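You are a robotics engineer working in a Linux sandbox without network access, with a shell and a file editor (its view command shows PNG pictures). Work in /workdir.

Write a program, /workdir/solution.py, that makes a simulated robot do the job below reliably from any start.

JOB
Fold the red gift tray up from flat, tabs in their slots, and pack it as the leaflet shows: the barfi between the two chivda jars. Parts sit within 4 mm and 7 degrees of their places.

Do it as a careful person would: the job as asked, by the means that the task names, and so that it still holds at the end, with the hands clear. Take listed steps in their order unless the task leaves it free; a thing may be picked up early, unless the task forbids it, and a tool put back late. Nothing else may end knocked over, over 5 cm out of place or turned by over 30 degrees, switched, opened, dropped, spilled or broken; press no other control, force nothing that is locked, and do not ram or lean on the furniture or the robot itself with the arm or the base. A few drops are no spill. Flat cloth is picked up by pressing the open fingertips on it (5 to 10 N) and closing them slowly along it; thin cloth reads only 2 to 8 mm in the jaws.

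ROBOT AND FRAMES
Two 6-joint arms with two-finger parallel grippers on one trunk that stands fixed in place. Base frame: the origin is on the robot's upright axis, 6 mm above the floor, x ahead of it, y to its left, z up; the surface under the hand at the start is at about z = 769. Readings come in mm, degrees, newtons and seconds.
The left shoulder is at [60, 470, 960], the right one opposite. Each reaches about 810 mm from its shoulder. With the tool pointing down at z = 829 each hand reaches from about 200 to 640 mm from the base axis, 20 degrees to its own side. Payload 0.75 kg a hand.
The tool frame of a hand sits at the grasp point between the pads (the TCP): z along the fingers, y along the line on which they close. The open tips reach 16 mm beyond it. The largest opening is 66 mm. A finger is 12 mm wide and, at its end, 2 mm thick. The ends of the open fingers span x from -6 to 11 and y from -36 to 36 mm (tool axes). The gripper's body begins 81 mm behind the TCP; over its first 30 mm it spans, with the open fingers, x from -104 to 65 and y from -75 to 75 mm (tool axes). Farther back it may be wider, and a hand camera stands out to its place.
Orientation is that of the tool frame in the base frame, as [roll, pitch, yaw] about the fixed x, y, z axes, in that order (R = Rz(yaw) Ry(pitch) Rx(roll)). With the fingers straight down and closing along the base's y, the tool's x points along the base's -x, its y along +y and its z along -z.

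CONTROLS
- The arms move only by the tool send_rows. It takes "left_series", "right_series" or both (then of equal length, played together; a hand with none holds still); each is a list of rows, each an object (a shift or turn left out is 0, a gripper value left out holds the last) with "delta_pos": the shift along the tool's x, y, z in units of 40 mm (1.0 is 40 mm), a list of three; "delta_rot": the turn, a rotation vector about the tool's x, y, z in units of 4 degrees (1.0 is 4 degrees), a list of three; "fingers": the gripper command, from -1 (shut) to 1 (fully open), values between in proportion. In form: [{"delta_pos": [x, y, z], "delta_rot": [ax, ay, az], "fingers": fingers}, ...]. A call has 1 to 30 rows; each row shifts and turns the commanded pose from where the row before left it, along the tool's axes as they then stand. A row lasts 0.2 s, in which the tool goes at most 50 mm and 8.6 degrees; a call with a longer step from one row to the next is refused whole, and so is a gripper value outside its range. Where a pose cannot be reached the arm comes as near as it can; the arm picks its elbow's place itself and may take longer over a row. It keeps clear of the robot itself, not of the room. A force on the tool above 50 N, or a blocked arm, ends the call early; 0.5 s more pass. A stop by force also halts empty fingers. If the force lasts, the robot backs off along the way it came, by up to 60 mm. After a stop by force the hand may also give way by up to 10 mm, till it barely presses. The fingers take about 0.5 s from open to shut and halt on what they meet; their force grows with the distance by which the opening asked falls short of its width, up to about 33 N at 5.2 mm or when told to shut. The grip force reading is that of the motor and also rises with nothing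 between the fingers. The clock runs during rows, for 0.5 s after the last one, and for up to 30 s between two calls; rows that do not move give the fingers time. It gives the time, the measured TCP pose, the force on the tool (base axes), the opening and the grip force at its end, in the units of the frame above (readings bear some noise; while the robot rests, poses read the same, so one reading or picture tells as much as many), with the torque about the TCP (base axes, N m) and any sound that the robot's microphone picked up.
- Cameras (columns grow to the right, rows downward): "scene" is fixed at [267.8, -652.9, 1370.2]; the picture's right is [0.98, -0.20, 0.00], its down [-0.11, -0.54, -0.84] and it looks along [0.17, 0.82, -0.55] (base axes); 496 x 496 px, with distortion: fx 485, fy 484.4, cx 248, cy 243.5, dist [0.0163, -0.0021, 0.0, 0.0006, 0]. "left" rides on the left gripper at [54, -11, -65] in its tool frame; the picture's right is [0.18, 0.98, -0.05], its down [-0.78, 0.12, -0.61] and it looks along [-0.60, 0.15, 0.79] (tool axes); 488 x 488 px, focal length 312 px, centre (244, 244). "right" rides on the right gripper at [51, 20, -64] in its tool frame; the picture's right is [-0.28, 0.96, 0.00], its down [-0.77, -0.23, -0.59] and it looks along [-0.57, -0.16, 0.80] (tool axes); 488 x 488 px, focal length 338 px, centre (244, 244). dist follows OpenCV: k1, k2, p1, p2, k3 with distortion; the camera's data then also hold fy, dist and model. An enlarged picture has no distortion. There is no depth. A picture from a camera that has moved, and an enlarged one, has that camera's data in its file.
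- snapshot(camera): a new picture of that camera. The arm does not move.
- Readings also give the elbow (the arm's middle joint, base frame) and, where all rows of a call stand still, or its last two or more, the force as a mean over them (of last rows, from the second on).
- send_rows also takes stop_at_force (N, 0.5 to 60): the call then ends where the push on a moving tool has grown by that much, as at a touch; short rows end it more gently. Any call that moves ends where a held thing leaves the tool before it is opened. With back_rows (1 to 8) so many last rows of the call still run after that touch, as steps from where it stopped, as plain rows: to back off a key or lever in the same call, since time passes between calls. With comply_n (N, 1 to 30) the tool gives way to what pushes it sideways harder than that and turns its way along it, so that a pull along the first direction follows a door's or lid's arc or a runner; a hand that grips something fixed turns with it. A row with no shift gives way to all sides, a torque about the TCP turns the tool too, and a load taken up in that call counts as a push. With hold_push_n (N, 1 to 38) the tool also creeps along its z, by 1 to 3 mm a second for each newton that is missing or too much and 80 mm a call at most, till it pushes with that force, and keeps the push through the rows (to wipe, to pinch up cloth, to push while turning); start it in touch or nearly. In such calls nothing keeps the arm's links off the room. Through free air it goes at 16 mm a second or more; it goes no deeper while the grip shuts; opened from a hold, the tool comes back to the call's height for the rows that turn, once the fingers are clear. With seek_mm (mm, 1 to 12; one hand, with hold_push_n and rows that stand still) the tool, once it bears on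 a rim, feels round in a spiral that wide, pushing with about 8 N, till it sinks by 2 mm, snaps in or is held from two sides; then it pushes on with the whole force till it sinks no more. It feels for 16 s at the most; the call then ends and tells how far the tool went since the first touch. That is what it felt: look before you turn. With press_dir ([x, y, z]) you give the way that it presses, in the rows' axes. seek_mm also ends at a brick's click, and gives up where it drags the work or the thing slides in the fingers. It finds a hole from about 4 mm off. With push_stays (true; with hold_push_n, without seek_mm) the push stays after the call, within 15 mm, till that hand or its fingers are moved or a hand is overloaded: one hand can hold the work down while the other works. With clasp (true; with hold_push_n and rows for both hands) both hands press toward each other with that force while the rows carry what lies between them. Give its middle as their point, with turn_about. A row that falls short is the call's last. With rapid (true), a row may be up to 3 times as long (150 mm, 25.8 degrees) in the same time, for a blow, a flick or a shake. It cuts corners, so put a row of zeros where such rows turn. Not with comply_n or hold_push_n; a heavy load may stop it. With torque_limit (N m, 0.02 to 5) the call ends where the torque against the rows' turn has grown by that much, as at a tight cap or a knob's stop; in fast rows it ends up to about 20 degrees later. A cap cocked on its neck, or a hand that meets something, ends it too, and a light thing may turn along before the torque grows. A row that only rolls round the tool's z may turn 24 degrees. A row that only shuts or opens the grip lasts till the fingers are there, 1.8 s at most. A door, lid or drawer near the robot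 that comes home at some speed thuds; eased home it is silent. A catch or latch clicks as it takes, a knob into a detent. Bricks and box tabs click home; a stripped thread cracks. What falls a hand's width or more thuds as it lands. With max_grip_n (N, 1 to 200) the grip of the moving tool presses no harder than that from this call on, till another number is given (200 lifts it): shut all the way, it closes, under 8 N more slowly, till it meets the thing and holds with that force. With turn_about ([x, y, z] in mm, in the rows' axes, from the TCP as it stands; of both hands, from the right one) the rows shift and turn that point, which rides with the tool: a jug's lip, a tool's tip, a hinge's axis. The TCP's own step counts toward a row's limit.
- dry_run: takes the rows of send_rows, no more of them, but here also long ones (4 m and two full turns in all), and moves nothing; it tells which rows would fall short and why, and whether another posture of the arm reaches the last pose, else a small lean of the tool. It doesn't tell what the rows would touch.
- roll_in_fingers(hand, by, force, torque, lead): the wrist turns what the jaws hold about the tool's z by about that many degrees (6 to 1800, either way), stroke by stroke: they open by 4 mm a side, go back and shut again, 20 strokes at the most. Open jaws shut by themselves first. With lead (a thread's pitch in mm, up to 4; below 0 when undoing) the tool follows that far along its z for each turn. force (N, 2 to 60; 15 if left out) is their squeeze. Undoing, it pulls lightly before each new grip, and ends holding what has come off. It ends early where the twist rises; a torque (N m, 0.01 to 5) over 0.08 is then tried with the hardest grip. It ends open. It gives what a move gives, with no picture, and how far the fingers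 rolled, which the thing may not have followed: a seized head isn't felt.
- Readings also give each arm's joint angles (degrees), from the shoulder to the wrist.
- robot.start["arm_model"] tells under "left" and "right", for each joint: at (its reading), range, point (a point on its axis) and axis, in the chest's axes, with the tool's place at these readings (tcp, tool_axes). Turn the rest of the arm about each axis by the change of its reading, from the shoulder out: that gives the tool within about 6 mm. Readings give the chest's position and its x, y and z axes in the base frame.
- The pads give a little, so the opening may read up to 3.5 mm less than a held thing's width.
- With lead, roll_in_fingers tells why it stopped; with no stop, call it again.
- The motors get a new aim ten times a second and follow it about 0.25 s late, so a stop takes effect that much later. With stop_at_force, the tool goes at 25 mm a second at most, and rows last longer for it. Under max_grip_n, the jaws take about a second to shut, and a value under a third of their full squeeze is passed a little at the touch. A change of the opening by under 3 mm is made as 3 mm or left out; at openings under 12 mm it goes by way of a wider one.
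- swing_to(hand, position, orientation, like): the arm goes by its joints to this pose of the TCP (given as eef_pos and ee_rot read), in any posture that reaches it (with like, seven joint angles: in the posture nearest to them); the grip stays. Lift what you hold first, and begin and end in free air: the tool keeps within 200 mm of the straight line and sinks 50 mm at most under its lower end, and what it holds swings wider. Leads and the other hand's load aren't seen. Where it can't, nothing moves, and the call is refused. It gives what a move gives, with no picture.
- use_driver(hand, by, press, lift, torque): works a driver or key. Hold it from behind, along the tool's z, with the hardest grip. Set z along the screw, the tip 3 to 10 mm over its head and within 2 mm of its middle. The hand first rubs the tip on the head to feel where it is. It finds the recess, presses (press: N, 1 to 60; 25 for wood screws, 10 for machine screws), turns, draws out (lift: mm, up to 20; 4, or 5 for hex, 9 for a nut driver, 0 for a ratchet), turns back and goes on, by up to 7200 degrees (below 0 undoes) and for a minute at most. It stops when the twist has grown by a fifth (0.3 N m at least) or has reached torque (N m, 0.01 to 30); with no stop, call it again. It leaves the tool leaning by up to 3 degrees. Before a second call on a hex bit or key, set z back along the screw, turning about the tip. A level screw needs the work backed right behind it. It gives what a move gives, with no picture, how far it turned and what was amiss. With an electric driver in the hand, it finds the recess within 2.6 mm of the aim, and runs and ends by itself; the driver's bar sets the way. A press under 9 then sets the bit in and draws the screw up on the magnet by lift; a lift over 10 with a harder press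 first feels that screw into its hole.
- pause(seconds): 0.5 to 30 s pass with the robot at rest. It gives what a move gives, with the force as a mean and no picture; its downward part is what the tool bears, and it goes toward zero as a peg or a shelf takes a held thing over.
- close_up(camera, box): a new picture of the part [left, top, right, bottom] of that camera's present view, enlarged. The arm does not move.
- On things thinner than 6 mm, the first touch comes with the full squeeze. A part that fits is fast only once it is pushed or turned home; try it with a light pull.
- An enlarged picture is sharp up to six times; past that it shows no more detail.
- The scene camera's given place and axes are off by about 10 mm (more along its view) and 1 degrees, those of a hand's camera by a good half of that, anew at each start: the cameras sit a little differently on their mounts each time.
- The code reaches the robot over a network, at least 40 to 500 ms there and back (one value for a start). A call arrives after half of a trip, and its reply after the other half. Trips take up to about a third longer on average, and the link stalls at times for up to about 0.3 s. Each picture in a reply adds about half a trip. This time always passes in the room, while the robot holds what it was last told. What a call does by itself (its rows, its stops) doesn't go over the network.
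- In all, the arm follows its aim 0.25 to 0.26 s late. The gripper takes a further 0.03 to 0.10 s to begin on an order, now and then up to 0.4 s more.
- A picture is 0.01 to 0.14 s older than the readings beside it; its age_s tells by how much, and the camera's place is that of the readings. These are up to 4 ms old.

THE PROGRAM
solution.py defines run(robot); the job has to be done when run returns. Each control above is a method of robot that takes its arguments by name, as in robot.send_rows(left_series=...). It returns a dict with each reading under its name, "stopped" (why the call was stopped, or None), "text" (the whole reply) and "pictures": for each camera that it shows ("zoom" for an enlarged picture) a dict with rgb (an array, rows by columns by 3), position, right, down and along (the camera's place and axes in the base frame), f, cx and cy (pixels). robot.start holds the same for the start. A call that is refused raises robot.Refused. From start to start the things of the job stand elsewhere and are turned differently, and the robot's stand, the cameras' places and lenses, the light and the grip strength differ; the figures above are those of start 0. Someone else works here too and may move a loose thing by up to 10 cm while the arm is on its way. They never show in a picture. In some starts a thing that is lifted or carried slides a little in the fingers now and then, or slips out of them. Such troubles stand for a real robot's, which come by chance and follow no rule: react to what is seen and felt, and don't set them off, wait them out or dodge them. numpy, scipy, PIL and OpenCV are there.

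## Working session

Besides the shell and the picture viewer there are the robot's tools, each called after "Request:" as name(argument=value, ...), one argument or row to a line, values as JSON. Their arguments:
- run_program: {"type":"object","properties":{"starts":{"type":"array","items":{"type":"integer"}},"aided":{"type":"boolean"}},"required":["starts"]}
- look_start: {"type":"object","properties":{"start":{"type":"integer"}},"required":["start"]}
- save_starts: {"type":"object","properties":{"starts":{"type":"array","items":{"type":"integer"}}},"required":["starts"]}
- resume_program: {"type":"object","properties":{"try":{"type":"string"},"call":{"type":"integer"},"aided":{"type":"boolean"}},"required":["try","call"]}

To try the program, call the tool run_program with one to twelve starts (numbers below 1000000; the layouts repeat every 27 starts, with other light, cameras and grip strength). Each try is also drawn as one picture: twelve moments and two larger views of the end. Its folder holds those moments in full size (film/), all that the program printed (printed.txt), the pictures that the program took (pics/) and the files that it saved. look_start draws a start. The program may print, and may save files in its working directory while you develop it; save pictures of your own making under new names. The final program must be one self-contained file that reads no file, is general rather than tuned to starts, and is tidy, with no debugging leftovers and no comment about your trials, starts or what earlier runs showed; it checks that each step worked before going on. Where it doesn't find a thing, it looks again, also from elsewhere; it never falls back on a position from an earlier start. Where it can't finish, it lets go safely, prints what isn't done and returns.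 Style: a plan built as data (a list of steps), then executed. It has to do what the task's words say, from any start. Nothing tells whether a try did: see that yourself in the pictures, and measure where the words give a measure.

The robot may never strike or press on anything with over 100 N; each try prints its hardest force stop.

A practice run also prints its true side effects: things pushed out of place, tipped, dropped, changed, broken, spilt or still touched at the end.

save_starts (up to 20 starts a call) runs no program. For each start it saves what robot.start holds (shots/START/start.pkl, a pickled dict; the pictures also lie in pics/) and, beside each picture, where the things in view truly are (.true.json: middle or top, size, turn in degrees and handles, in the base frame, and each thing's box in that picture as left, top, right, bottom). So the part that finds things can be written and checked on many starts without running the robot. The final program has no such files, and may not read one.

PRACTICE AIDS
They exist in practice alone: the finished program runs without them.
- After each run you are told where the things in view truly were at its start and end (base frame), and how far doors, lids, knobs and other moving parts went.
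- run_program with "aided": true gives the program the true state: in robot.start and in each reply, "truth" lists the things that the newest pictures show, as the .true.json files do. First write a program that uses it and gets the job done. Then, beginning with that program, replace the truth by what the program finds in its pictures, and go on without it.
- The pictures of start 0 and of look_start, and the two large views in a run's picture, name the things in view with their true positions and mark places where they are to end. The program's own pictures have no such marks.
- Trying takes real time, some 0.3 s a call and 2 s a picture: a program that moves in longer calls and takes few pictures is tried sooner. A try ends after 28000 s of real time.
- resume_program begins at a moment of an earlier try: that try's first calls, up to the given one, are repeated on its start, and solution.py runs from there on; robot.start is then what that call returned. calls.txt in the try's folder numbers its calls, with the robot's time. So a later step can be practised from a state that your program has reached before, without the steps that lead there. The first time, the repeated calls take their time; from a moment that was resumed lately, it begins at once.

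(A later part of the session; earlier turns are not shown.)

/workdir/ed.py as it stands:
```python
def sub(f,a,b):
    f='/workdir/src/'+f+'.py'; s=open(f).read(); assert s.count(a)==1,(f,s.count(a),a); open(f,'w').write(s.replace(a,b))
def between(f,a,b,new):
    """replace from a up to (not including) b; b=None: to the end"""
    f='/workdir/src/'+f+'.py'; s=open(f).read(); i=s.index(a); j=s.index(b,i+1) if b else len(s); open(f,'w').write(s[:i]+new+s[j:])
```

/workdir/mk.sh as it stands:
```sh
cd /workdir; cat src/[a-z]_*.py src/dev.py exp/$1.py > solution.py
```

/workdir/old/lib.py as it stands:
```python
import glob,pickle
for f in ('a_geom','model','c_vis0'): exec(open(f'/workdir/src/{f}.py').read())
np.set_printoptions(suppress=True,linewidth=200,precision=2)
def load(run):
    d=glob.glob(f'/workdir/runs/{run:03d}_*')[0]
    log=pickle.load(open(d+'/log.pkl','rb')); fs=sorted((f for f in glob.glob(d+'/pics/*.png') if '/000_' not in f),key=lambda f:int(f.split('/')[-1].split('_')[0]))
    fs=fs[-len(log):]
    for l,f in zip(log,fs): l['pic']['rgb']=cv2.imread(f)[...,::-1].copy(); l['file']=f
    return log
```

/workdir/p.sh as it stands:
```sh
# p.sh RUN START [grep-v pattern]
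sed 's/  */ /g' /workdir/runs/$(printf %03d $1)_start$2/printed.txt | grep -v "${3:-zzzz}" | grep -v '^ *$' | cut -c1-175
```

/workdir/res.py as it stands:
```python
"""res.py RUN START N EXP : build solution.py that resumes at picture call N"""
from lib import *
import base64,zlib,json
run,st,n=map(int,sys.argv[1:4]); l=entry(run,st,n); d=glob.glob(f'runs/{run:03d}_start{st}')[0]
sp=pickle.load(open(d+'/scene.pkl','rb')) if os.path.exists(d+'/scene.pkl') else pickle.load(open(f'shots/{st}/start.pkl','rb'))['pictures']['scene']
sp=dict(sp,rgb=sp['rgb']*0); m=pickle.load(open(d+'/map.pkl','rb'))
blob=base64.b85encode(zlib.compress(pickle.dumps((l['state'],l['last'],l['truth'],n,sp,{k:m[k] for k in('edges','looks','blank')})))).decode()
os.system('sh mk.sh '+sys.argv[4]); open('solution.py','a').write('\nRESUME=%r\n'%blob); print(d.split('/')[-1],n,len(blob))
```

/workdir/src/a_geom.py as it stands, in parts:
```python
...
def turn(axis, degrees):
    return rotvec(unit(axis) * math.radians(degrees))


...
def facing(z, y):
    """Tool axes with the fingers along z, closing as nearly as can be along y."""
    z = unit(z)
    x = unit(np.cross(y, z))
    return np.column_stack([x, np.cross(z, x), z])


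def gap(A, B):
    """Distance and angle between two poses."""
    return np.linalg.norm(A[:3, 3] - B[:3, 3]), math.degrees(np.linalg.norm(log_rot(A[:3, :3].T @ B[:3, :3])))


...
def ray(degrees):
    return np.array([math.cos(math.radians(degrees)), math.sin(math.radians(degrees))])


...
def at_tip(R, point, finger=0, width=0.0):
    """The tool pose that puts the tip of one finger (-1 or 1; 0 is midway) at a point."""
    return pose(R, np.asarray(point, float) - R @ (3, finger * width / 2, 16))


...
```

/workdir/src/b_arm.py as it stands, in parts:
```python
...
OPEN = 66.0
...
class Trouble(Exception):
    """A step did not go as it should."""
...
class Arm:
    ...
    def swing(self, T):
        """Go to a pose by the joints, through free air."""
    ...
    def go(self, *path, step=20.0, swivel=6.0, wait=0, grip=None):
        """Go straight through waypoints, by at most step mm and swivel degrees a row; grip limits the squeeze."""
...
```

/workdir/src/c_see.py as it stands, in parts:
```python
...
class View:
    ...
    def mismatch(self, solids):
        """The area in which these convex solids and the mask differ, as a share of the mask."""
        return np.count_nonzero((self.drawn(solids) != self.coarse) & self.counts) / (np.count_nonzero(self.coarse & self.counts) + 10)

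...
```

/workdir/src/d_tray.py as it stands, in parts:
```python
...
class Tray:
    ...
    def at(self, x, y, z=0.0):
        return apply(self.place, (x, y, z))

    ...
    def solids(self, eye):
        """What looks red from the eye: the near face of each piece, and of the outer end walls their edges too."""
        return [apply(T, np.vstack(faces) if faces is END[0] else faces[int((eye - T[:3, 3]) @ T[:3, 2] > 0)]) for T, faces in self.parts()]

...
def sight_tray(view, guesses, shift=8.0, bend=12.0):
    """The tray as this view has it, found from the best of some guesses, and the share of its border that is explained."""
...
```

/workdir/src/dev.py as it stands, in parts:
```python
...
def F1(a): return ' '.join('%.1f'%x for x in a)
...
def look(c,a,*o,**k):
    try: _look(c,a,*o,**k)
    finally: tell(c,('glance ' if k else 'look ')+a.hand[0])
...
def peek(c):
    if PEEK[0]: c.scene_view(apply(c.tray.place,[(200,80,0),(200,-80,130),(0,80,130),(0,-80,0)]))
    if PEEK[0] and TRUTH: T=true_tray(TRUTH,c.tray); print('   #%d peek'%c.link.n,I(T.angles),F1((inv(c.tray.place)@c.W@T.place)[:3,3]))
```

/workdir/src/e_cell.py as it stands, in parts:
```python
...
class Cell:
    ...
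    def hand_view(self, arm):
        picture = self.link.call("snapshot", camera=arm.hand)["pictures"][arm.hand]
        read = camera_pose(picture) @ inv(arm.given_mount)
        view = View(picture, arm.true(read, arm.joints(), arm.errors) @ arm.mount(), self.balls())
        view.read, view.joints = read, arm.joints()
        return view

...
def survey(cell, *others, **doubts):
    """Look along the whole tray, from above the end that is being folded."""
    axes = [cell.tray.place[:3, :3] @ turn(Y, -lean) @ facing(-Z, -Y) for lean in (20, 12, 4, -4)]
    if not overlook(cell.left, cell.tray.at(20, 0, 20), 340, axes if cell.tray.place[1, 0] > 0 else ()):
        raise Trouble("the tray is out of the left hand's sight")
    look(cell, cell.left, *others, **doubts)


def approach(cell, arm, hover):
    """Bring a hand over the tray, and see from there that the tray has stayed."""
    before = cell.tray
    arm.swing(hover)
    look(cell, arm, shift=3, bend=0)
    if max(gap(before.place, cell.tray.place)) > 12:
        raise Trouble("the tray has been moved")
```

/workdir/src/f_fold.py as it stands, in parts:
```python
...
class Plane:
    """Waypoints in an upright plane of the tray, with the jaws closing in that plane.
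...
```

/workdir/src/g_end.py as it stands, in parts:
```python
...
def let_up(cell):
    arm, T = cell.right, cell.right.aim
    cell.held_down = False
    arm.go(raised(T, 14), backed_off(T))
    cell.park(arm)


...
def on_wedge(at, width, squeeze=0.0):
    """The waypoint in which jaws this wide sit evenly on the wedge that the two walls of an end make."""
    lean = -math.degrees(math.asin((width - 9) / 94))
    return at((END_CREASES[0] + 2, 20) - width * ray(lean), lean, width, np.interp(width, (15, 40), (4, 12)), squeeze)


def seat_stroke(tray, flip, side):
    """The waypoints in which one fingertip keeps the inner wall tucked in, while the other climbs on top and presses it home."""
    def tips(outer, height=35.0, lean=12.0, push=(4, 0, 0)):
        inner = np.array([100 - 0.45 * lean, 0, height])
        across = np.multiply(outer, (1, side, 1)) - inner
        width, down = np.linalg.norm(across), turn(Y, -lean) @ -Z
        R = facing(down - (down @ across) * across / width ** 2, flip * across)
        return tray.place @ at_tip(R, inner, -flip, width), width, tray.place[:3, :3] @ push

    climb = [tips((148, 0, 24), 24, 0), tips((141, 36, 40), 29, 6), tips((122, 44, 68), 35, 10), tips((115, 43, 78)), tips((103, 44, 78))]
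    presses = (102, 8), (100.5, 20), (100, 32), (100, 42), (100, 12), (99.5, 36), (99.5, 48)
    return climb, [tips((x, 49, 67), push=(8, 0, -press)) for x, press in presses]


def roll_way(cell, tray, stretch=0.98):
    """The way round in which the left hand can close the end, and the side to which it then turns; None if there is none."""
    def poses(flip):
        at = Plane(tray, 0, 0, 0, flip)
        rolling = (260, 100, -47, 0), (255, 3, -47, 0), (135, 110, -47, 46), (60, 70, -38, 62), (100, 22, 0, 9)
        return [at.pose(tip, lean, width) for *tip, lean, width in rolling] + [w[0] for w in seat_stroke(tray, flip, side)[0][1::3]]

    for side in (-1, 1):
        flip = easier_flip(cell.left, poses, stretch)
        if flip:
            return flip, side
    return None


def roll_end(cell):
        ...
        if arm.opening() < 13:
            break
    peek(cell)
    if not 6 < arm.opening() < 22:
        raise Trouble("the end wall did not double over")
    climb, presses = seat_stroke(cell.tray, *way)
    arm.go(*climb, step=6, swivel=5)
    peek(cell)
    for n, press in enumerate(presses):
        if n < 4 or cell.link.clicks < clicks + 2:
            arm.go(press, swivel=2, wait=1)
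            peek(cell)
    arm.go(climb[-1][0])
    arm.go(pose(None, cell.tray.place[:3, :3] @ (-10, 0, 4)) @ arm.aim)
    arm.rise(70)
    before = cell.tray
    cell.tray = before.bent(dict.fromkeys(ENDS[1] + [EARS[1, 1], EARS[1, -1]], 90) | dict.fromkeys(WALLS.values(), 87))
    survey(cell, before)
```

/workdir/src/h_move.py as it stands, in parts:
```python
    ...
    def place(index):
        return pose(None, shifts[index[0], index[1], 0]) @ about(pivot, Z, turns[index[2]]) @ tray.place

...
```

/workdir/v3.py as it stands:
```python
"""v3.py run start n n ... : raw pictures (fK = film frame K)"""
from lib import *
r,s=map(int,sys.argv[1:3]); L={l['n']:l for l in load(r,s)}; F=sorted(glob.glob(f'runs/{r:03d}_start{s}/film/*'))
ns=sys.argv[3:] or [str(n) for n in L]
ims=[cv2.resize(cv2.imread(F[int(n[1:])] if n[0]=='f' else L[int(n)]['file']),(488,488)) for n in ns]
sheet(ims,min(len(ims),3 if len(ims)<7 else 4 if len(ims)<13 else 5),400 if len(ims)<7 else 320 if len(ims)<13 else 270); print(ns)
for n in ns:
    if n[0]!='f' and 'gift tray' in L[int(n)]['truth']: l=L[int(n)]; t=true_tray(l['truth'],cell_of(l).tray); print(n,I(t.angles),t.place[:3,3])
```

```bash
cd /workdir && sh p.sh 68 5
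```

```text
 #264 l roll_end tips 255.4 -0.6 15.0 / 255.4 -0.6 15.0 err 0.4 -0.5 0.9 F 0 4 4 w 0.0 18.0
 #265 l roll_end tips 234.7 0.2 2.0 / 234.7 0.2 2.0 err 3.7 0.3 -0.9 F 5 -2 -2 w 0.0 18.1
 #266 l roll_end tips 130.5 -0.9 109.9 / 161.9 -0.8 76.3 err 1.1 -0.8 0.4 F 3 1 -5 w 46.0 0.1
 #267 peek 87 87 87 87 90 90 63 9 32 90 94 86 1.9 1.2 0.0
 #268 l roll_end tips 65.3 -0.9 54.5 / 114.6 -0.7 21.9 err 3.5 -0.8 -1.4 F 5 5 5 w 59.2 0.1
 #269 peek 88 88 90 90 90 90 90 14 98 90 94 86 1.9 1.2 0.0
 #270 l roll_end tips 66.7 3.6 46.6 / 118.9 3.5 12.7 err 7.8 3.5 -7.7 F 1 0 4 w 62.2 0.9
 #271 l roll_end tips 76.7 3.9 39.7 / 111.8 3.9 16.9 err 9.2 3.9 -9.1 F 1 -2 2 w 41.8 19.7
 #272 peek 88 88 89 89 90 90 87 4 132 90 94 86 1.9 1.2 0.0
 #273 l roll_end tips 72.1 5.6 31.1 / 114.3 5.1 13.8 err 3.7 5.1 -6.4 F 3 1 -1 w 45.6 0.7
 #274 l roll_end tips 89.9 3.6 23.6 / 109.8 3.5 15.8 err 10.1 3.4 -9.0 F 5 0 0 w 21.4 21.5
 #275 peek 88 88 90 90 90 90 90 32 132 90 94 86 0.9 1.4 1.0
 #276 l roll_end tips 86.3 3.4 21.0 / 111.6 3.3 16.8 err 1.0 3.3 -3.3 F 4 5 3 w 25.6 1.5
 #277 l roll_end tips 99.1 3.6 18.3 / 110.0 3.5 16.6 err 6.5 3.3 -4.8 F 5 2 4 w 11.0 23.0
 #278 peek 88 88 90 90 90 90 90 52 124 90 94 86 0.9 1.4 0.0
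 #279 peek 88 88 90 90 90 90 90 53 124 90 94 86 0.9 1.4 0.0
 #280 l roll_end tips 97.5 0.8 36.5 / 106.2 -42.2 78.7 err 2.9 1.2 1.1 F -9 -3 -4 w 60.8 0.3
 #281 peek 88 88 90 90 90 90 90 53 122 90 94 86 5.8 0.4 2.0
 #282 l roll_end tips 98.8 5.1 37.6 / 107.3 -43.4 69.0 err 4.6 5.1 2.3 F -7 3 6 w 58.4 1.5
 #283 peek 88 88 90 90 90 90 90 53 123 90 94 86 6.0 1.3 0.0
 #284 l roll_end tips 99.0 6.2 35.7 / 107.2 -43.6 67.4 err 5.3 5.3 0.7 F -8 4 26 w 59.6 4.2
 #285 peek 88 88 90 90 90 90 90 70 107 90 94 86 6.0 1.3 0.0
 #286 l roll_end tips 98.7 8.2 34.2 / 107.1 -44.1 67.2 err 5.3 5.9 -0.1 F -10 3 38 w 62.4 8.1
 #287 peek 88 88 90 90 90 90 90 70 106 90 94 86 6.0 1.3 0.0
 #288 l roll_end tips 98.6 9.2 33.5 / 107.2 -44.3 67.1 err 5.3 6.3 -0.5 F -10 0 43 w 63.8 10.5
 #289 peek 88 88 90 90 90 90 90 71 106 90 94 86 6.0 1.3 0.0
 #290 l roll_end tips 99.0 7.0 35.0 / 107.0 -43.9 67.3 err 5.4 5.5 0.3 F -5 5 19 w 60.8 3.7
 #291 peek 88 88 90 90 90 90 90 70 107 90 94 86 6.0 1.3 0.0
 #292 l roll_end tips 98.9 8.7 33.9 / 107.1 -44.3 67.3 err 5.6 6.0 -0.2 F -8 3 39 w 63.2 9.1
 #293 peek 88 88 90 90 90 90 90 70 107 90 94 86 6.0 1.3 0.0
 #294 l roll_end tips 98.7 9.8 33.3 / 107.3 -44.2 67.0 err 5.6 6.6 -0.6 F -9 0 48 w 64.2 11.1
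 #295 peek 88 88 90 90 90 90 90 70 106 90 94 86 6.0 1.3 0.0
 #296 l roll_end tips 92.0 0.9 36.1 / 100.0 -41.1 77.0 err -2.7 1.9 0.1 F 5 3 4 w 59.2 0.1
 #297 l roll_end tips 84.1 -0.3 40.7 / 91.9 -42.0 81.7 err -0.7 0.9 0.7 F 7 3 4 w 59.0 0.1
 #298 l rise tips 84.1 0.9 111.2 / 91.7 -41.1 152.2 err -0.8 1.9 1.2 F 1 0 -5 w 59.2 0.0
#300 t643 look l at 409 194 102 | 92 89 90 90 88 90 66 90 90 79 90 90 | ex 0.90 || err 11.9 0.0 -1.0 0.1 | 88 88 86 86 90 90 51 40 77 90 94 86
 #301 r let_up tips -157.5 -24.1 163.3 / -157.6 25.9 163.5 err 1.2 1.4 0.9 F 7 -14 -4 w 50.0 0.1
#304 t650 look l at 406 193 102 | 92 87 90 90 88 90 67 90 90 78 90 90 | ex 0.81 || err 12.9 1.5 0.0 -0.2 | 88 88 86 86 90 90 50 40 77 90 94 86
```

```bash
cd /workdir && python3 - <<'E'
from ed import *
sub('e_cell','''    before = cell.tray
    arm.swing(hover)
    look(cell, arm, shift=3, bend=0)
    if max(gap(before.place, cell.tray.place)) > 12:
        raise Trouble("the tray has been moved")
''','''    arm.swing(hover)
    view = cell.hand_view(arm)
    tray, explained = sight_tray(view, [cell.tray], shift=3, bend=0)
    print('   glance %.2f %.2f' % (explained, view.mismatch(tray.solids(view.camera[:3, 3]))), F1(gap(cell.tray.place, tray.place)))  # DEV
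    if max(gap(cell.tray.place, tray.place)) > 12 or view.mismatch(tray.solids(view.camera[:3, 3])) > 0.15:
        raise Trouble("the tray has been moved")
    if explained > 0.7:
        cell.tray = tray
''')
sub('g_end','''    presses = (102, 8), (100.5, 20), (100, 32), (100, 42), (100, 12), (99.5, 36), (99.5, 48)
    return climb, [tips((x, 49, 67), push=(8, 0, -press)) for x, press in presses]''','''    presses = (102, 8, 8), (100, 9, 17), (98.5, 11, 22), (98.5, 11, 34), (97.5, 13, 18), (96.5, 15, 24), (96.5, 15, 38), (95, 17, 22), (95, 17, 42)
    return climb, [tips((x, 49, 67), push=(push, 0, -press)) for x, push, press in presses]''')
E
python3 res.py 67 5 262 e7
```

```text
067_start5 262 58777
```

Request:
resume_program(
  try="067_start5",
  call=262,
  aided=true,
)

```text
start 5: the program ran to its end; ended at 651 s after 44 calls; force stops 0; side effects: none; picture: runs/069_start5/film.png
truly, at the start (base frame, mm): gift tray middle [470.0, 201.0, 740.0], turned -126.0 degrees; barfi pack middle [539.0, -169.0, 765.0], turned -174.0 degrees; chivda jar middle [369.0, -225.0, 775.0], turned -156.0 degrees; chivda jar middle [463.0, -217.0, 775.0], turned -34.0 degrees; gift tray right outer wall middle [388.0, 88.0, 740.0], turned to 0.0 degrees (shut 90.0, open 0.0); gift tray right wall top middle [368.0, 59.0, 740.0], turned to 0.0 degrees (shut 90.0, open 0.0); snack board middle [468.0, -204.0, 744.0], turned -86.0 degrees; gift tray right front ear middle [310.0, 149.0, 740.0], turned to 0.0 degrees (shut 90.0, open 0.0); gift tray right inner wall middle [348.0, 31.0, 740.0], turned to 0.0 degrees (shut 90.0, open 0.0); gift tray right back ear middle [471.0, 33.0, 740.0], turned to 0.0 degrees (shut 90.0, open 0.0); gift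 tray front wall middle [388.0, 260.0, 740.0], turned to 0.0 degrees (shut 90.0, open 0.0); gift tray back wall middle [552.0, 143.0, 740.0], turned to 0.0 degrees (shut 90.0, open 0.0); gift tray left outer wall middle [552.0, 315.0, 740.0], turned to 0.0 degrees (shut 90.0, open 0.0); gift tray left front ear middle [469.0, 370.0, 740.0], turned to 0.0 degrees (shut 90.0, open 0.0); gift tray left back ear middle [630.0, 254.0, 740.0], turned to 0.0 degrees (shut 90.0, open 0.0); gift tray left wall top middle [572.0, 343.0, 740.0], turned to 0.0 degrees (shut 90.0, open 0.0)
truly, at the end (base frame, mm): gift tray middle [408.0, 181.0, 740.0], turned 102.0 degrees; barfi pack middle [539.0, -169.0, 765.0], turned -174.0 degrees; chivda jar middle [369.0, -225.0, 775.0], turned -156.0 degrees; chivda jar middle [463.0, -217.0, 775.0], turned -34.0 degrees; gift tray right wall top middle [386.0, 284.0, 803.0], turned to 93.7 degrees (shut 90.0, open 0.0); gift tray back wall middle [340.0, 167.0, 772.0], turned to 89.2 degrees (shut 90.0, open 0.0); gift tray right back ear middle [349.0, 276.0, 771.0], turned to 89.6 degrees (shut 90.0, open 0.0); gift tray right inner wall middle [387.0, 280.0, 772.0], turned to 85.7 degrees (shut 90.0, open 0.0); gift tray right outer wall middle [385.0, 287.0, 772.0], turned to 89.6 degrees (shut 90.0, open 0.0); gift tray left wall top middle [431.0, 79.0, 803.0], turned to 93.6 degrees (shut 90.0, open 0.0); gift tray front wall middle [476.0, 196.0, 772.0], turned to 89.2 degrees (shut 90.0, open 0.0); gift tray left back ear middle [393.0, 70.0, 771.0], turned to 89.6 degrees (shut 90.0, open 0.0); gift tray left inner wall middle [430.0, 82.0, 772.0], turned to 85.7 degrees (shut 90.0, open 0.0); gift tray left outer wall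 middle [431.0, 75.0, 772.0], turned to 89.6 degrees (shut 90.0, open 0.0); gift tray left front ear middle [468.0, 87.0, 771.0], turned to 89.6 degrees (shut 90.0, open 0.0); snack board middle [468.0, -204.0, 744.0], turned -86.0 degrees
truly, parts that move: gift tray right outer wall turns from 90 (shut) to 0 (open) degrees: 0 at the start, 0 to 90.5 on the way, 89.6 at the end; gift tray right wall top turns from 90 (shut) to 0 (open) degrees: 0 at the start, -0.4 to 94.9 on the way, 93.7 at the end; gift tray right front ear turns from 90 (shut) to 0 (open) degrees: 0 at the start, 0 to 90.1 on the way, 89.6 at the end; gift tray right inner wall turns from 90 (shut) to 0 (open) degrees: 0 at the start, 0 to 137.8 on the way, 85.7 at the end; gift tray right back ear turns from 90 (shut) to 0 (open) degrees: 0 at the start, 0 to 90.1 on the way, 89.6 at the end; gift tray front wall turns from 90 (shut) to 0 (open) degrees: 0 at the start, 0 to 89.3 on the way, 89.2 at the end; gift tray back wall turns from 90 (shut) to 0 (open) degrees: 0 at the start, 0 to 90.4 on the way, 89.2 at the end; gift tray left outer wall turns from 90 (shut) to 0 (open) degrees: 0 at the start, 0 to 90.4 on the way, 89.6 at the end
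```

```bash
cd /workdir && sh p.sh 69 5 | tail -28
```

```text
 #277 l roll_end tips 101.1 2.6 18.4 / 110.6 2.6 17.7 err 4.0 2.4 -2.7 F 7 6 4 w 9.6 16.4
 #278 peek 88 88 90 90 90 90 90 55 123 90 94 86 2.1 2.2 0.0
 #279 peek 88 88 90 90 90 90 90 57 122 90 94 86 2.1 2.2 0.0
 #280 l roll_end tips 97.4 0.7 35.8 / 106.2 -43.0 78.2 err 2.9 0.7 0.6 F -9 -4 -4 w 61.6 0.2
 #281 peek 88 88 90 90 90 90 90 52 123 90 94 86 5.1 1.5 1.0
 #282 l roll_end tips 98.5 5.1 37.3 / 107.3 -44.2 69.0 err 4.4 4.6 2.2 F -8 2 5 w 59.2 1.2
 #283 peek 88 88 90 90 90 90 90 53 122 90 94 86 5.1 1.5 0.0
 #284 l roll_end tips 98.9 5.6 35.5 / 106.7 -44.6 67.5 err 5.2 4.5 0.6 F -9 3 22 w 60.0 3.5
 #285 peek 88 88 90 90 90 90 90 70 109 90 94 86 5.1 1.5 0.0
 #286 l roll_end tips 99.4 6.2 35.2 / 106.6 -44.7 67.3 err 6.1 4.6 0.4 F -13 1 27 w 60.6 4.2
 #287 peek 88 88 90 90 90 90 90 70 109 90 94 86 5.1 1.5 0.0
 #288 l roll_end tips 99.5 6.0 35.2 / 106.9 -44.8 67.4 err 6.3 4.4 0.4 F -11 0 36 w 60.6 4.7
 #289 peek 88 88 90 90 90 90 90 70 109 90 94 86 5.1 1.5 0.0
 #290 l roll_end tips 99.5 6.7 35.5 / 106.7 -44.4 67.6 err 6.7 4.9 0.8 F -12 2 14 w 60.8 5.2
 #291 peek 88 88 90 90 90 90 90 69 109 90 94 86 5.1 1.5 0.0
 #292 l roll_end tips 99.9 6.5 35.5 / 106.8 -44.6 67.7 err 7.4 4.6 0.9 F -16 2 29 w 60.8 5.1
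 #293 peek 88 88 90 90 90 90 90 69 109 90 94 86 5.1 1.5 0.0
 #294 l roll_end tips 100.0 6.4 35.4 / 106.9 -44.8 67.6 err 7.5 4.4 0.8 F -13 2 40 w 60.8 4.8
 #295 peek 88 88 90 90 90 90 90 69 110 90 94 86 5.1 1.5 0.0
 HEARD click, click
 #296 l roll_end tips 100.3 8.2 32.3 / 105.6 -44.1 64.4 err 7.8 5.6 -2.2 F -19 0 14 w 61.6 6.4
 #297 peek 88 88 90 90 90 90 90 95 86 90 94 86 5.1 1.5 0.0
 #298 l roll_end tips 94.4 -0.6 36.4 / 102.2 -42.4 77.1 err -0.5 0.5 0.3 F 6 3 4 w 58.8 0.1
 #299 l roll_end tips 84.8 -0.9 40.5 / 92.5 -42.7 81.1 err -0.1 0.2 0.3 F 8 2 2 w 58.8 0.1
 #300 l rise tips 84.2 -1.0 111.0 / 92.1 -42.6 151.8 err -0.6 0.2 0.9 F 1 0 -5 w 58.8 0.0
#302 t644 look l at 413 179 102 | 88 92 90 90 88 90 88 90 90 93 90 90 | ex 0.97 || err -3.7 -1.7 -1.0 -0.6 | 89 89 90 90 90 90 90 94 86 90 94 86
 #303 r let_up tips -142.6 -23.9 163.0 / -142.3 26.1 163.1 err 0.8 0.1 0.7 F 8 -14 -2 w 50.0 0.1
#306 t651 look l at 412 178 102 | 88 92 90 90 87 90 88 90 90 93 90 90 | ex 0.97 || err -2.9 -2.0 0.0 0.0 | 89 89 90 90 90 90 90 94 86 90 94 86
```

```bash
cd /workdir && python3 - <<'E'
from ed import *
between('g_end','def seat_stroke','def roll_way','''def seat_stroke(tray, flip, side):
    """The waypoints in which one fingertip keeps the inner wall tucked in, while the other climbs on top and presses it home."""
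    def tips(inner, outer, lean=12.0, push=(4, 0, 0)):
        inner = np.multiply((100 - 0.45 * lean, *inner), (1, side, 1))
        across = np.multiply(outer, (1, side, 1)) - inner
        width, down = np.linalg.norm(across), turn(Y, -lean) @ -Z
        R = facing(down - (down @ across) * across / width ** 2, flip * across)
        return tray.place @ at_tip(R, inner, -flip, width), width, tray.place[:3, :3] @ push

    climb = [tips((0, 24), (148, 0, 24), 0), tips((2, 29), (141, 38, 40), 6), tips((6, 35), (122, 50, 68), 10),
             tips((10, 35), (115, 53, 78)), tips((12, 35), (103, 56, 78))]
    presses = (102, 8, 8), (100, 12, 17), (98, 15, 22), (97, 17, 30), (96, 19, 18), (95, 21, 24), (95, 21, 38), (94, 24, 22), (94, 24, 36)
    return climb, [tips((12, 26), (x, 57, 67), push=(push, 0, -press)) for x, push, press in presses]


''')
sub('g_end','''    for n, press in enumerate(presses):
        if n < 4 or cell.link.clicks < clicks + 2:
            arm.go(press, swivel=2, wait=1)
            peek(cell)
''','''    for press in presses:
        if cell.link.clicks < clicks + 2:
            arm.go(press, swivel=2, wait=2)
            peek(cell)
''')
E
grep -n "def roll_way" src/g_end.py; python3 res.py 67 5 262 e7
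```

```text
114:def roll_way(cell, tray, stretch=0.98):
067_start5 262 58777
```

Request:
resume_program(
  try="067_start5",
  call=262,
  aided=true,
)

```text
start 5: the program ran to its end; ended at 640 s after 36 calls; force stops 1, the hardest at 54 N; side effects: gift right roll is still touched; gift right inner is still touched; gift back is still touched; picture: runs/070_start5/film.png
truly, at the start (base frame, mm): gift tray middle [470.0, 201.0, 740.0], turned -126.0 degrees; barfi pack middle [539.0, -169.0, 765.0], turned -174.0 degrees; chivda jar middle [369.0, -225.0, 775.0], turned -156.0 degrees; chivda jar middle [463.0, -217.0, 775.0], turned -34.0 degrees; gift tray right outer wall middle [388.0, 88.0, 740.0], turned to 0.0 degrees (shut 90.0, open 0.0); gift tray right wall top middle [368.0, 59.0, 740.0], turned to 0.0 degrees (shut 90.0, open 0.0); snack board middle [468.0, -204.0, 744.0], turned -86.0 degrees; gift tray right front ear middle [310.0, 149.0, 740.0], turned to 0.0 degrees (shut 90.0, open 0.0); gift tray right inner wall middle [348.0, 31.0, 740.0], turned to 0.0 degrees (shut 90.0, open 0.0); gift tray right back ear middle [471.0, 33.0, 740.0], turned to 0.0 degrees (shut 90.0, open 0.0); gift tray front wall middle [388.0, 260.0, 740.0], turned to 0.0 degrees (shut 90.0, open 0.0); gift tray back wall middle [552.0, 143.0, 740.0], turned to 0.0 degrees (shut 90.0, open 0.0); gift tray left outer wall middle [552.0, 315.0, 740.0], turned to 0.0 degrees (shut 90.0, open 0.0); gift tray left front ear middle [469.0, 370.0, 740.0], turned to 0.0 degrees (shut 90.0, open 0.0); gift tray left back ear middle [630.0, 254.0, 740.0], turned to 0.0 degrees (shut 90.0, open 0.0); gift tray left wall top middle [572.0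, 343.0, 740.0], turned to 0.0 degrees (shut 90.0, open 0.0)
truly, at the end (base frame, mm): gift tray middle [409.0, 205.0, 740.0], turned 103.0 degrees; barfi pack middle [539.0, -169.0, 765.0], turned -174.0 degrees; chivda jar middle [369.0, -225.0, 775.0], turned -156.0 degrees; chivda jar middle [463.0, -217.0, 775.0], turned -34.0 degrees; gift tray right wall top middle [386.0, 307.0, 804.0], turned to 77.6 degrees (shut 90.0, open 0.0); gift tray right front ear middle [424.0, 316.0, 772.0], turned to 89.6 degrees (shut 90.0, open 0.0); gift tray right inner wall middle [387.0, 304.0, 774.0], turned to 102.6 degrees (shut 90.0, open 0.0); gift tray right outer wall middle [385.0, 310.0, 772.0], turned to 89.7 degrees (shut 90.0, open 0.0); gift tray left back ear middle [393.0, 93.0, 773.0], turned to 89.6 degrees (shut 90.0, open 0.0); gift tray left outer wall middle [433.0, 99.0, 772.0], turned to 89.5 degrees (shut 90.0, open 0.0); gift tray left inner wall middle [431.0, 106.0, 772.0], turned to 90.1 degrees (shut 90.0, open 0.0); gift tray left wall top middle [432.0, 102.0, 803.0], turned to 89.3 degrees (shut 90.0, open 0.0); gift tray right back ear middle [346.0, 298.0, 773.0], turned to 89.6 degrees (shut 90.0, open 0.0); gift tray left front ear middle [470.0, 111.0, 772.0], turned to 89.6 degrees (shut 90.0, open 0.0); gift tray front wall middle [478.0, 220.0, 772.0], turned to 88.0 degrees (shut 90.0, open 0.0); gift tray back wall middle [339.0, 189.0, 772.0], turned to 84.7 degrees (shut 90.0, open 0.0)
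truly, parts that move: gift tray right outer wall turns from 90 (shut) to 0 (open) degrees: 0 at the start, 0 to 90.5 on the way, 89.7 at the end; gift tray right wall top turns from 90 (shut) to 0 (open) degrees: 0 at the start, -0.4 to 77.7 on the way, 77.6 at the end; gift tray right front ear turns from 90 (shut) to 0 (open) degrees: 0 at the start, 0 to 90.1 on the way, 89.6 at the end; gift tray right inner wall turns from 90 (shut) to 0 (open) degrees: 0 at the start, 0 to 137.8 on the way, 102.6 at the end; gift tray right back ear turns from 90 (shut) to 0 (open) degrees: 0 at the start, 0 to 90.1 on the way, 89.6 at the end; gift tray front wall turns from 90 (shut) to 0 (open) degrees: 0 at the start, 0 to 89.3 on the way, 88 at the end; gift tray back wall turns from 90 (shut) to 0 (open) degrees: 0 at the start, 0 to 90.4 on the way, 84.7 at the end; gift tray left outer wall turns from 90 (shut) to 0 (open) degrees: 0 at the start, 0 to 90.4 on the way, 89.5 at the end
```

```bash
cd /workdir && sh p.sh 70 5 | tail -22
```

```text
 #279 peek 88 88 90 90 90 90 90 57 122 90 94 86 2.1 2.2 0.0
 #280 l roll_end tips 96.1 -12.2 36.1 / 104.7 -55.4 78.5 err 1.5 0.1 0.8 F -10 -4 -4 w 61.2 0.2
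 #281 peek 88 88 90 90 90 90 90 49 124 90 94 86 5.1 1.5 1.0
 #282 l roll_end tips 96.7 -10.8 28.3 / 106.5 -55.6 69.1 err 3.1 0.9 2.3 F -9 0 15 w 61.4 0.7
 #283 peek 88 88 90 90 90 90 90 51 124 90 94 86 5.1 1.5 0.0
 #284 l roll_end tips 96.9 -9.4 27.2 / 106.5 -55.6 68.6 err 4.2 1.4 1.7 F -18 -2 20 w 62.8 3.6
 #285 peek 86 88 90 90 90 90 90 59 116 90 94 86 5.1 1.5 0.0
 #286 l roll_end tips 97.7 -9.4 26.8 / 106.2 -55.6 68.0 err 5.3 1.2 1.3 F -22 -4 24 w 62.4 3.5
 #287 peek 85 88 90 90 90 90 90 66 111 90 94 86 5.1 1.5 0.0
 #288 l roll_end tips 97.6 -9.0 25.8 / 106.3 -55.8 67.3 err 5.8 1.2 0.5 F -23 -4 33 w 63.2 4.9
 #289 peek 85 88 90 90 90 90 90 70 107 90 92 87 5.1 1.5 0.0
 #290 l roll_end tips 101.8 -8.4 27.1 / 109.1 -54.4 67.6 err 9.7 2.1 1.3 F -22 -2 14 w 61.8 1.6
 #291 peek 85 88 90 90 90 90 90 70 108 90 91 88 8.6 3.8 0.0
 #292 l roll_end tips 102.1 -8.4 27.0 / 109.4 -54.5 67.6 err 10.3 1.9 1.3 F -26 -2 27 w 61.8 1.7
 #293 peek 85 88 90 90 90 90 90 70 108 90 91 88 8.6 3.8 0.0
 #294 l roll_end tips 102.2 -8.3 26.7 / 109.6 -54.7 67.5 err 10.5 1.9 1.1 F -20 -3 41 w 62.2 2.6
 #295 peek 85 88 90 90 90 90 90 70 108 89 90 89 8.6 3.8 0.0
 #296 l roll_end tips 121.9 -13.0 27.5 / 128.3 -59.3 67.6 err 29.6 -3.2 1.4 F -13 -1 26 w 61.6 0.7
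 #297 peek 85 88 90 90 90 90 90 70 110 90 90 90 27.7 -2.5 0.0
 STOPPED stopped in row 3 (left hand): the force on the tool passed its limit at 54 N (the readings are from after the stop); the commanded pose is now the measured one
 #298 l roll_end tips 121.5 -12.6 27.2 / 127.8 -58.9 66.8 err 0.0 0.0 0.0 F -1 1 1 w 61.2 0.1
FAIL Trouble('the left hand was stopped: stopped in row 3 (left hand): the force on the tool passed its limit at 54 N (the readings are from after the stop); the commanded pos
```

```bash
cd /workdir && python3 v3.py 70 5 269 278 281 285 289 295
```

```text
['269', '278', '281', '285', '289', '295']
269 88 88 90 90 90 90 90 17 96 90 94 86 [410.  179.  738.5]
278 88 88 90 90 90 90 90 55 123 90 94 86 [410.  179.  738.5]
281 88 88 90 90 90 90 90 49 124 90 94 86 [410.  182.  739.5]
285 86 88 90 90 90 90 90 59 116 90 94 86 [410.  182.  738.5]
289 85 88 90 90 90 90 90 70 107 90 92 87 [410.  182.  738.5]
295 85 88 90 90 90 90 90 70 108 89 90 89 [407.  185.  738.5]
```

View /workdir/pics/m1.png

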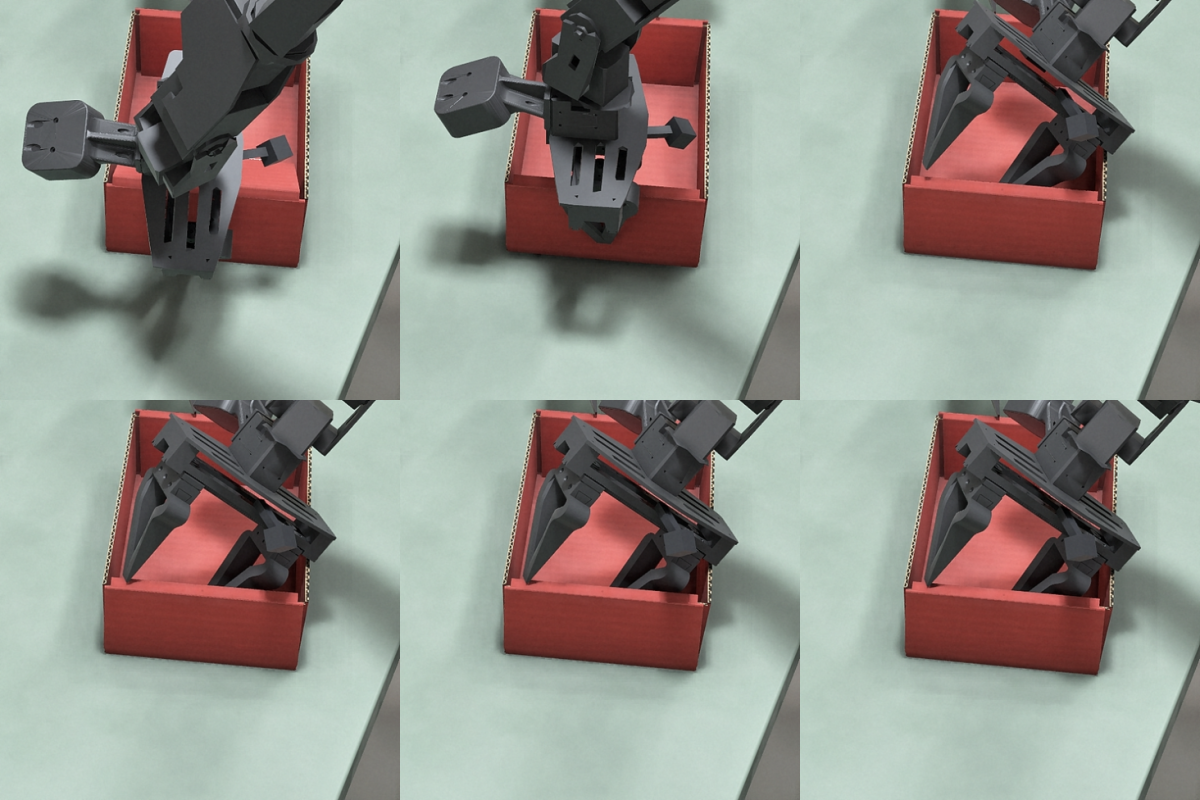

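```bash
cd /workdir && cat > exp/e7.py <<'E'
def trial(c):
    VERB[0]=1; arm=c.left
    way=roll_way(c,c.tray); at=Plane(c.tray,0,0,0,way[0])
    for press,out in ((15,8),(25,10),(32,12),(38,12),(44,12)):
        T,w,F=on_wedge(at,9.6,OPEN)
        arm.go((T,0,c.tray.place[:3,:3]@(out,0,-press)),wait=2); peek(c)
        if c.link.clicks>1: break
    arm.go((T,30,np.zeros(3)))
E
python3 res.py 70 5 278 e7; grep -n "^ *27[6-9]" runs/070_start5/calls.txt | cut -c1-150
```

```text
070_start5 278 59103
276:276 611.0 s send_rows
277:277 613.7 s send_rows
278:278 614.0 s close_up
279:279 614.6 s close_up
```

Request:
resume_program(
  try="070_start5",
  call=278,
  aided=true,
)

```text
start 5: the program ran to its end; ended at 626 s after 11 calls; force stops 0; side effects: gift right inner is still touched; gift left side is still touched; picture: runs/071_start5/film.png
truly, at the start (base frame, mm): gift tray middle [470.0, 201.0, 740.0], turned -126.0 degrees; barfi pack middle [539.0, -169.0, 765.0], turned -174.0 degrees; chivda jar middle [369.0, -225.0, 775.0], turned -156.0 degrees; chivda jar middle [463.0, -217.0, 775.0], turned -34.0 degrees; gift tray right outer wall middle [388.0, 88.0, 740.0], turned to 0.0 degrees (shut 90.0, open 0.0); gift tray right wall top middle [368.0, 59.0, 740.0], turned to 0.0 degrees (shut 90.0, open 0.0); snack board middle [468.0, -204.0, 744.0], turned -86.0 degrees; gift tray right front ear middle [310.0, 149.0, 740.0], turned to 0.0 degrees (shut 90.0, open 0.0); gift tray right inner wall middle [348.0, 31.0, 740.0], turned to 0.0 degrees (shut 90.0, open 0.0); gift tray right back ear middle [471.0, 33.0, 740.0], turned to 0.0 degrees (shut 90.0, open 0.0); gift tray front wall middle [388.0, 260.0, 740.0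], turned to 0.0 degrees (shut 90.0, open 0.0); gift tray back wall middle [552.0, 143.0, 740.0], turned to 0.0 degrees (shut 90.0, open 0.0); gift tray left outer wall middle [552.0, 315.0, 740.0], turned to 0.0 degrees (shut 90.0, open 0.0); gift tray left front ear middle [469.0, 370.0, 740.0], turned to 0.0 degrees (shut 90.0, open 0.0); gift tray left back ear middle [630.0, 254.0, 740.0], turned to 0.0 degrees (shut 90.0, open 0.0); gift tray left wall top middle [572.0, 343.0, 740.0], turned to 0.0 degrees (shut 90.0, open 0.0)
truly, at the end (base frame, mm): gift tray middle [407.0, 183.0, 742.0], turned 103.0 degrees; barfi pack middle [539.0, -169.0, 765.0], turned -174.0 degrees; chivda jar middle [369.0, -225.0, 775.0], turned -156.0 degrees; chivda jar middle [463.0, -217.0, 775.0], turned -34.0 degrees; gift tray right outer wall middle [383.0, 288.0, 775.0], turned to 90.1 degrees (shut 90.0, open 0.0); gift tray right inner wall middle [385.0, 279.0, 779.0], turned to 118.8 degrees (shut 90.0, open 0.0); gift tray left wall top middle [430.0, 80.0, 803.0], turned to 93.5 degrees (shut 90.0, open 0.0); gift tray right front ear middle [421.0, 293.0, 775.0], turned to 89.7 degrees (shut 90.0, open 0.0); gift tray right back ear middle [345.0, 276.0, 774.0], turned to 89.7 degrees (shut 90.0, open 0.0); gift tray right wall top middle [383.0, 285.0, 808.0], turned to 53.9 degrees (shut 90.0, open 0.0); gift tray left outer wall middle [431.0, 77.0, 772.0], turned to 90.3 degrees (shut 90.0, open 0.0); gift tray left inner wall middle [429.0, 84.0, 772.0], turned to 85.9 degrees (shut 90.0, open 0.0); gift tray left back ear middle [392.0, 71.0, 772.0], turned to 89.9 degrees (shut 90.0, open 0.0); gift tray left front ear middle [468.0, 89.0, 772.0], turned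 to 89.9 degrees (shut 90.0, open 0.0); gift tray front wall middle [475.0, 198.0, 773.0], turned to 87.9 degrees (shut 90.0, open 0.0); gift tray back wall middle [339.0, 167.0, 773.0], turned to 88.1 degrees (shut 90.0, open 0.0)
truly, parts that move: gift tray right outer wall turns from 90 (shut) to 0 (open) degrees: 0 at the start, 0 to 90.5 on the way, 90.1 at the end; gift tray right wall top turns from 90 (shut) to 0 (open) degrees: 0 at the start, -0.4 to 64.6 on the way, 53.9 at the end; gift tray right front ear turns from 90 (shut) to 0 (open) degrees: 0 at the start, 0 to 90 on the way, 89.7 at the end; gift tray right inner wall turns from 90 (shut) to 0 (open) degrees: 0 at the start, 0 to 137.8 on the way, 118.8 at the end; gift tray right back ear turns from 90 (shut) to 0 (open) degrees: 0 at the start, 0 to 90 on the way, 89.7 at the end; gift tray front wall turns from 90 (shut) to 0 (open) degrees: 0 at the start, 0 to 89.3 on the way, 87.9 at the end; gift tray back wall turns from 90 (shut) to 0 (open) degrees: 0 at the start, 0 to 90.4 on the way, 88.1 at the end; gift tray left outer wall turns from 90 (shut) to 0 (open) degrees: 0 at the start, 0 to 90.4 on the way, 90.3 at the end
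```

```bash
cd /workdir && sh p.sh 71 5 | tail -22
```

```text
 #279 l trial tips 102.6 2.5 17.7 / 110.8 2.5 17.8 err 1.1 2.5 -2.3 F -4 5 11 w 8.2 22.9
 #280 peek 88 88 90 90 90 90 90 64 116 90 94 86 2.1 2.2 0.0
 #281 l trial tips 102.8 2.5 17.8 / 111.2 2.5 17.9 err 1.2 2.4 -2.2 F -13 -1 18 w 8.4 22.8
 #282 peek 88 88 90 90 90 90 90 64 116 90 94 86 2.1 2.2 0.0
 #283 l trial tips 102.9 2.5 17.8 / 111.3 2.5 17.9 err 1.3 2.4 -2.2 F -16 0 22 w 8.4 23.0
 #284 peek 88 88 90 90 90 90 90 64 116 90 94 86 2.1 2.2 0.0
 #285 l trial tips 102.9 2.3 17.7 / 111.3 2.3 17.8 err 1.4 2.3 -2.3 F -18 -2 25 w 8.4 22.5
 #286 peek 88 88 90 90 90 90 90 64 116 90 94 86 2.1 2.2 0.0
 #287 l trial tips 103.1 2.3 17.7 / 111.5 2.3 17.8 err 1.5 2.3 -2.3 F -16 0 30 w 8.4 23.3
 #288 peek 88 88 90 90 90 90 90 65 115 90 94 86 2.1 2.2 0.0
 #289 l trial tips 99.9 8.0 8.0 / 130.3 8.1 8.8 err 9.0 7.6 -11.7 F -1 0 -6 w 30.4 0.6
```

```bash
cd /workdir && cat > exp/e7.py <<'E'
def trial(c):
    VERB[0]=1; arm=c.left
    way=roll_way(c,c.tray); at=Plane(c.tray,0,0,0,way[0])
    for lean in (0,6,12,18,24,30):
        w=max(8.5,9.5*ray(lean)[0]+50*ray(lean-5)[1])
        arm.go(at((100.5,17),lean,w,20,OPEN),wait=2,swivel=2); peek(c)
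        if c.link.clicks>1: break
    arm.go(at((100.5,17),0,9,20,OPEN),swivel=3); peek(c)
    arm.go(at((90,20),0,30),wait=2); peek(c)
E
python3 res.py 70 5 278 e7
```

```text
070_start5 278 59103
```

Request:
resume_program(
  try="070_start5",
  call=278,
  aided=true,
)

```text
start 5: the program ran to its end; ended at 626 s after 10 calls; force stops 0; side effects: gift right inner is still touched; gift left side is still touched; picture: runs/072_start5/film.png
truly, at the start (base frame, mm): gift tray middle [470.0, 201.0, 740.0], turned -126.0 degrees; barfi pack middle [539.0, -169.0, 765.0], turned -174.0 degrees; chivda jar middle [369.0, -225.0, 775.0], turned -156.0 degrees; chivda jar middle [463.0, -217.0, 775.0], turned -34.0 degrees; gift tray right outer wall middle [388.0, 88.0, 740.0], turned to 0.0 degrees (shut 90.0, open 0.0); gift tray right wall top middle [368.0, 59.0, 740.0], turned to 0.0 degrees (shut 90.0, open 0.0); snack board middle [468.0, -204.0, 744.0], turned -86.0 degrees; gift tray right front ear middle [310.0, 149.0, 740.0], turned to 0.0 degrees (shut 90.0, open 0.0); gift tray right inner wall middle [348.0, 31.0, 740.0], turned to 0.0 degrees (shut 90.0, open 0.0); gift tray right back ear middle [471.0, 33.0, 740.0], turned to 0.0 degrees (shut 90.0, open 0.0); gift tray front wall middle [388.0, 260.0, 740.0], turned to 0.0 degrees (shut 90.0, open 0.0); gift tray back wall middle [552.0, 143.0, 740.0], turned to 0.0 degrees (shut 90.0, open 0.0); gift tray left outer wall middle [552.0, 315.0, 740.0], turned to 0.0 degrees (shut 90.0, open 0.0); gift tray left front ear middle [469.0, 370.0, 740.0], turned to 0.0 degrees (shut 90.0, open 0.0); gift tray left back ear middle [630.0, 254.0, 740.0], turned to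 0.0 degrees (shut 90.0, open 0.0); gift tray left wall top middle [572.0, 343.0, 740.0], turned to 0.0 degrees (shut 90.0, open 0.0)
truly, at the end (base frame, mm): gift tray middle [410.0, 179.0, 740.0], turned 103.0 degrees; barfi pack middle [539.0, -169.0, 765.0], turned -174.0 degrees; chivda jar middle [369.0, -225.0, 775.0], turned -156.0 degrees; chivda jar middle [463.0, -217.0, 775.0], turned -34.0 degrees; gift tray right outer wall middle [386.0, 285.0, 772.0], turned to 89.4 degrees (shut 90.0, open 0.0); gift tray right inner wall middle [389.0, 273.0, 777.0], turned to 108.7 degrees (shut 90.0, open 0.0); gift tray left wall top middle [433.0, 77.0, 803.0], turned to 93.6 degrees (shut 90.0, open 0.0); gift tray right wall top middle [387.0, 282.0, 805.0], turned to 59.9 degrees (shut 90.0, open 0.0); gift tray right front ear middle [425.0, 290.0, 772.0], turned to 89.6 degrees (shut 90.0, open 0.0); gift tray left outer wall middle [434.0, 73.0, 772.0], turned to 90.4 degrees (shut 90.0, open 0.0); gift tray left inner wall middle [432.0, 80.0, 772.0], turned to 85.7 degrees (shut 90.0, open 0.0); gift tray left back ear middle [396.0, 68.0, 771.0], turned to 90.0 degrees (shut 90.0, open 0.0); gift tray left front ear middle [471.0, 85.0, 772.0], turned to 90.0 degrees (shut 90.0, open 0.0); gift tray front wall middle [478.0, 194.0, 772.0], turned to 88.4 degrees (shut 90.0, open 0.0); gift tray back wall middle [342.0, 163.0, 772.0], turned to 88.5 degrees (shut 90.0, open 0.0); snack board middle [468.0, -204.0, 744.0], turned -86.0 degrees
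truly, parts that move: gift tray right outer wall turns from 90 (shut) to 0 (open) degrees: 0 at the start, 0 to 90.5 on the way, 89.4 at the end; gift tray right wall top turns from 90 (shut) to 0 (open) degrees: 0 at the start, 0 to 80.2 on the way, 59.9 at the end; gift tray right front ear turns from 90 (shut) to 0 (open) degrees: 0 at the start, 0 to 90 on the way, 89.6 at the end; gift tray right inner wall turns from 90 (shut) to 0 (open) degrees: 0 at the start, 0 to 123.2 on the way, 108.7 at the end; gift tray right back ear turns from 90 (shut) to 0 (open) degrees: 0 at the start, 0 to 0 on the way, 0 at the end; gift tray front wall turns from 90 (shut) to 0 (open) degrees: 0 at the start, 0 to 88.4 on the way, 88.4 at the end; gift tray back wall turns from 90 (shut) to 0 (open) degrees: 0 at the start, 0 to 88.5 on the way, 88.5 at the end; gift tray left outer wall turns from 90 (shut) to 0 (open) degrees: 0 at the start, 0 to 90.4 on the way, 90.4 at the end
```

```bash
cd /workdir && sh p.sh 72 5 | tail -22
```

```text
 #279 l trial tips 102.6 2.4 17.6 / 110.8 2.4 17.7 err 1.8 2.2 0.6 F 5 4 22 w 8.2 22.9
 #280 peek 88 88 90 90 90 90 90 64 116 90 94 86 2.1 2.2 0.0
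 #281 l trial tips 102.6 2.1 16.6 / 111.5 2.1 17.6 err 1.4 1.9 -0.5 F 8 6 20 w 9.0 23.5
 #282 peek 88 88 90 90 90 90 90 72 108 90 94 86 2.1 2.2 0.0
 HEARD click, click
 #283 l trial tips 102.7 2.1 15.4 / 115.0 2.3 17.9 err 1.0 2.1 -1.9 F 9 6 17 w 12.6 23.1
 #284 peek 88 88 90 90 90 90 90 80 100 90 94 86 2.1 2.2 0.0
 #285 l trial tips 102.4 2.0 16.7 / 110.8 2.0 16.7 err 1.4 2.0 -0.3 F -6 -5 7 w 8.4 21.5
 #286 peek 88 88 90 90 90 90 90 68 112 90 94 86 2.1 2.2 0.0
 #287 l trial tips 92.5 4.7 17.6 / 122.9 4.6 17.9 err 2.5 4.5 -2.3 F -1 0 -6 w 30.4 0.4
 #288 peek 88 88 90 90 90 90 89 60 109 90 94 86 2.1 2.2 0.0
```

```bash
cd /workdir && cat > exp/e7.py <<'E'
def trial(c):
    VERB[0]=1; arm=c.left
    way=roll_way(c,c.tray); at=Plane(c.tray,0,0,0,way[0])
    for lean in (0,6,12,16,20,24,28):
        w=max(8.5,9.5*ray(lean)[0]+50*ray(lean-8)[1])
        arm.go(at((100.5,16),lean,w,20,OPEN),wait=2,swivel=2); peek(c)
    arm.go(at((92,18),20,45),wait=2); peek(c)
    arm.go(at((85,80),0,45),wait=2); peek(c)
    let_up(c); survey(c)
E
python3 res.py 70 5 278 e7
```

```text
070_start5 278 59103
```

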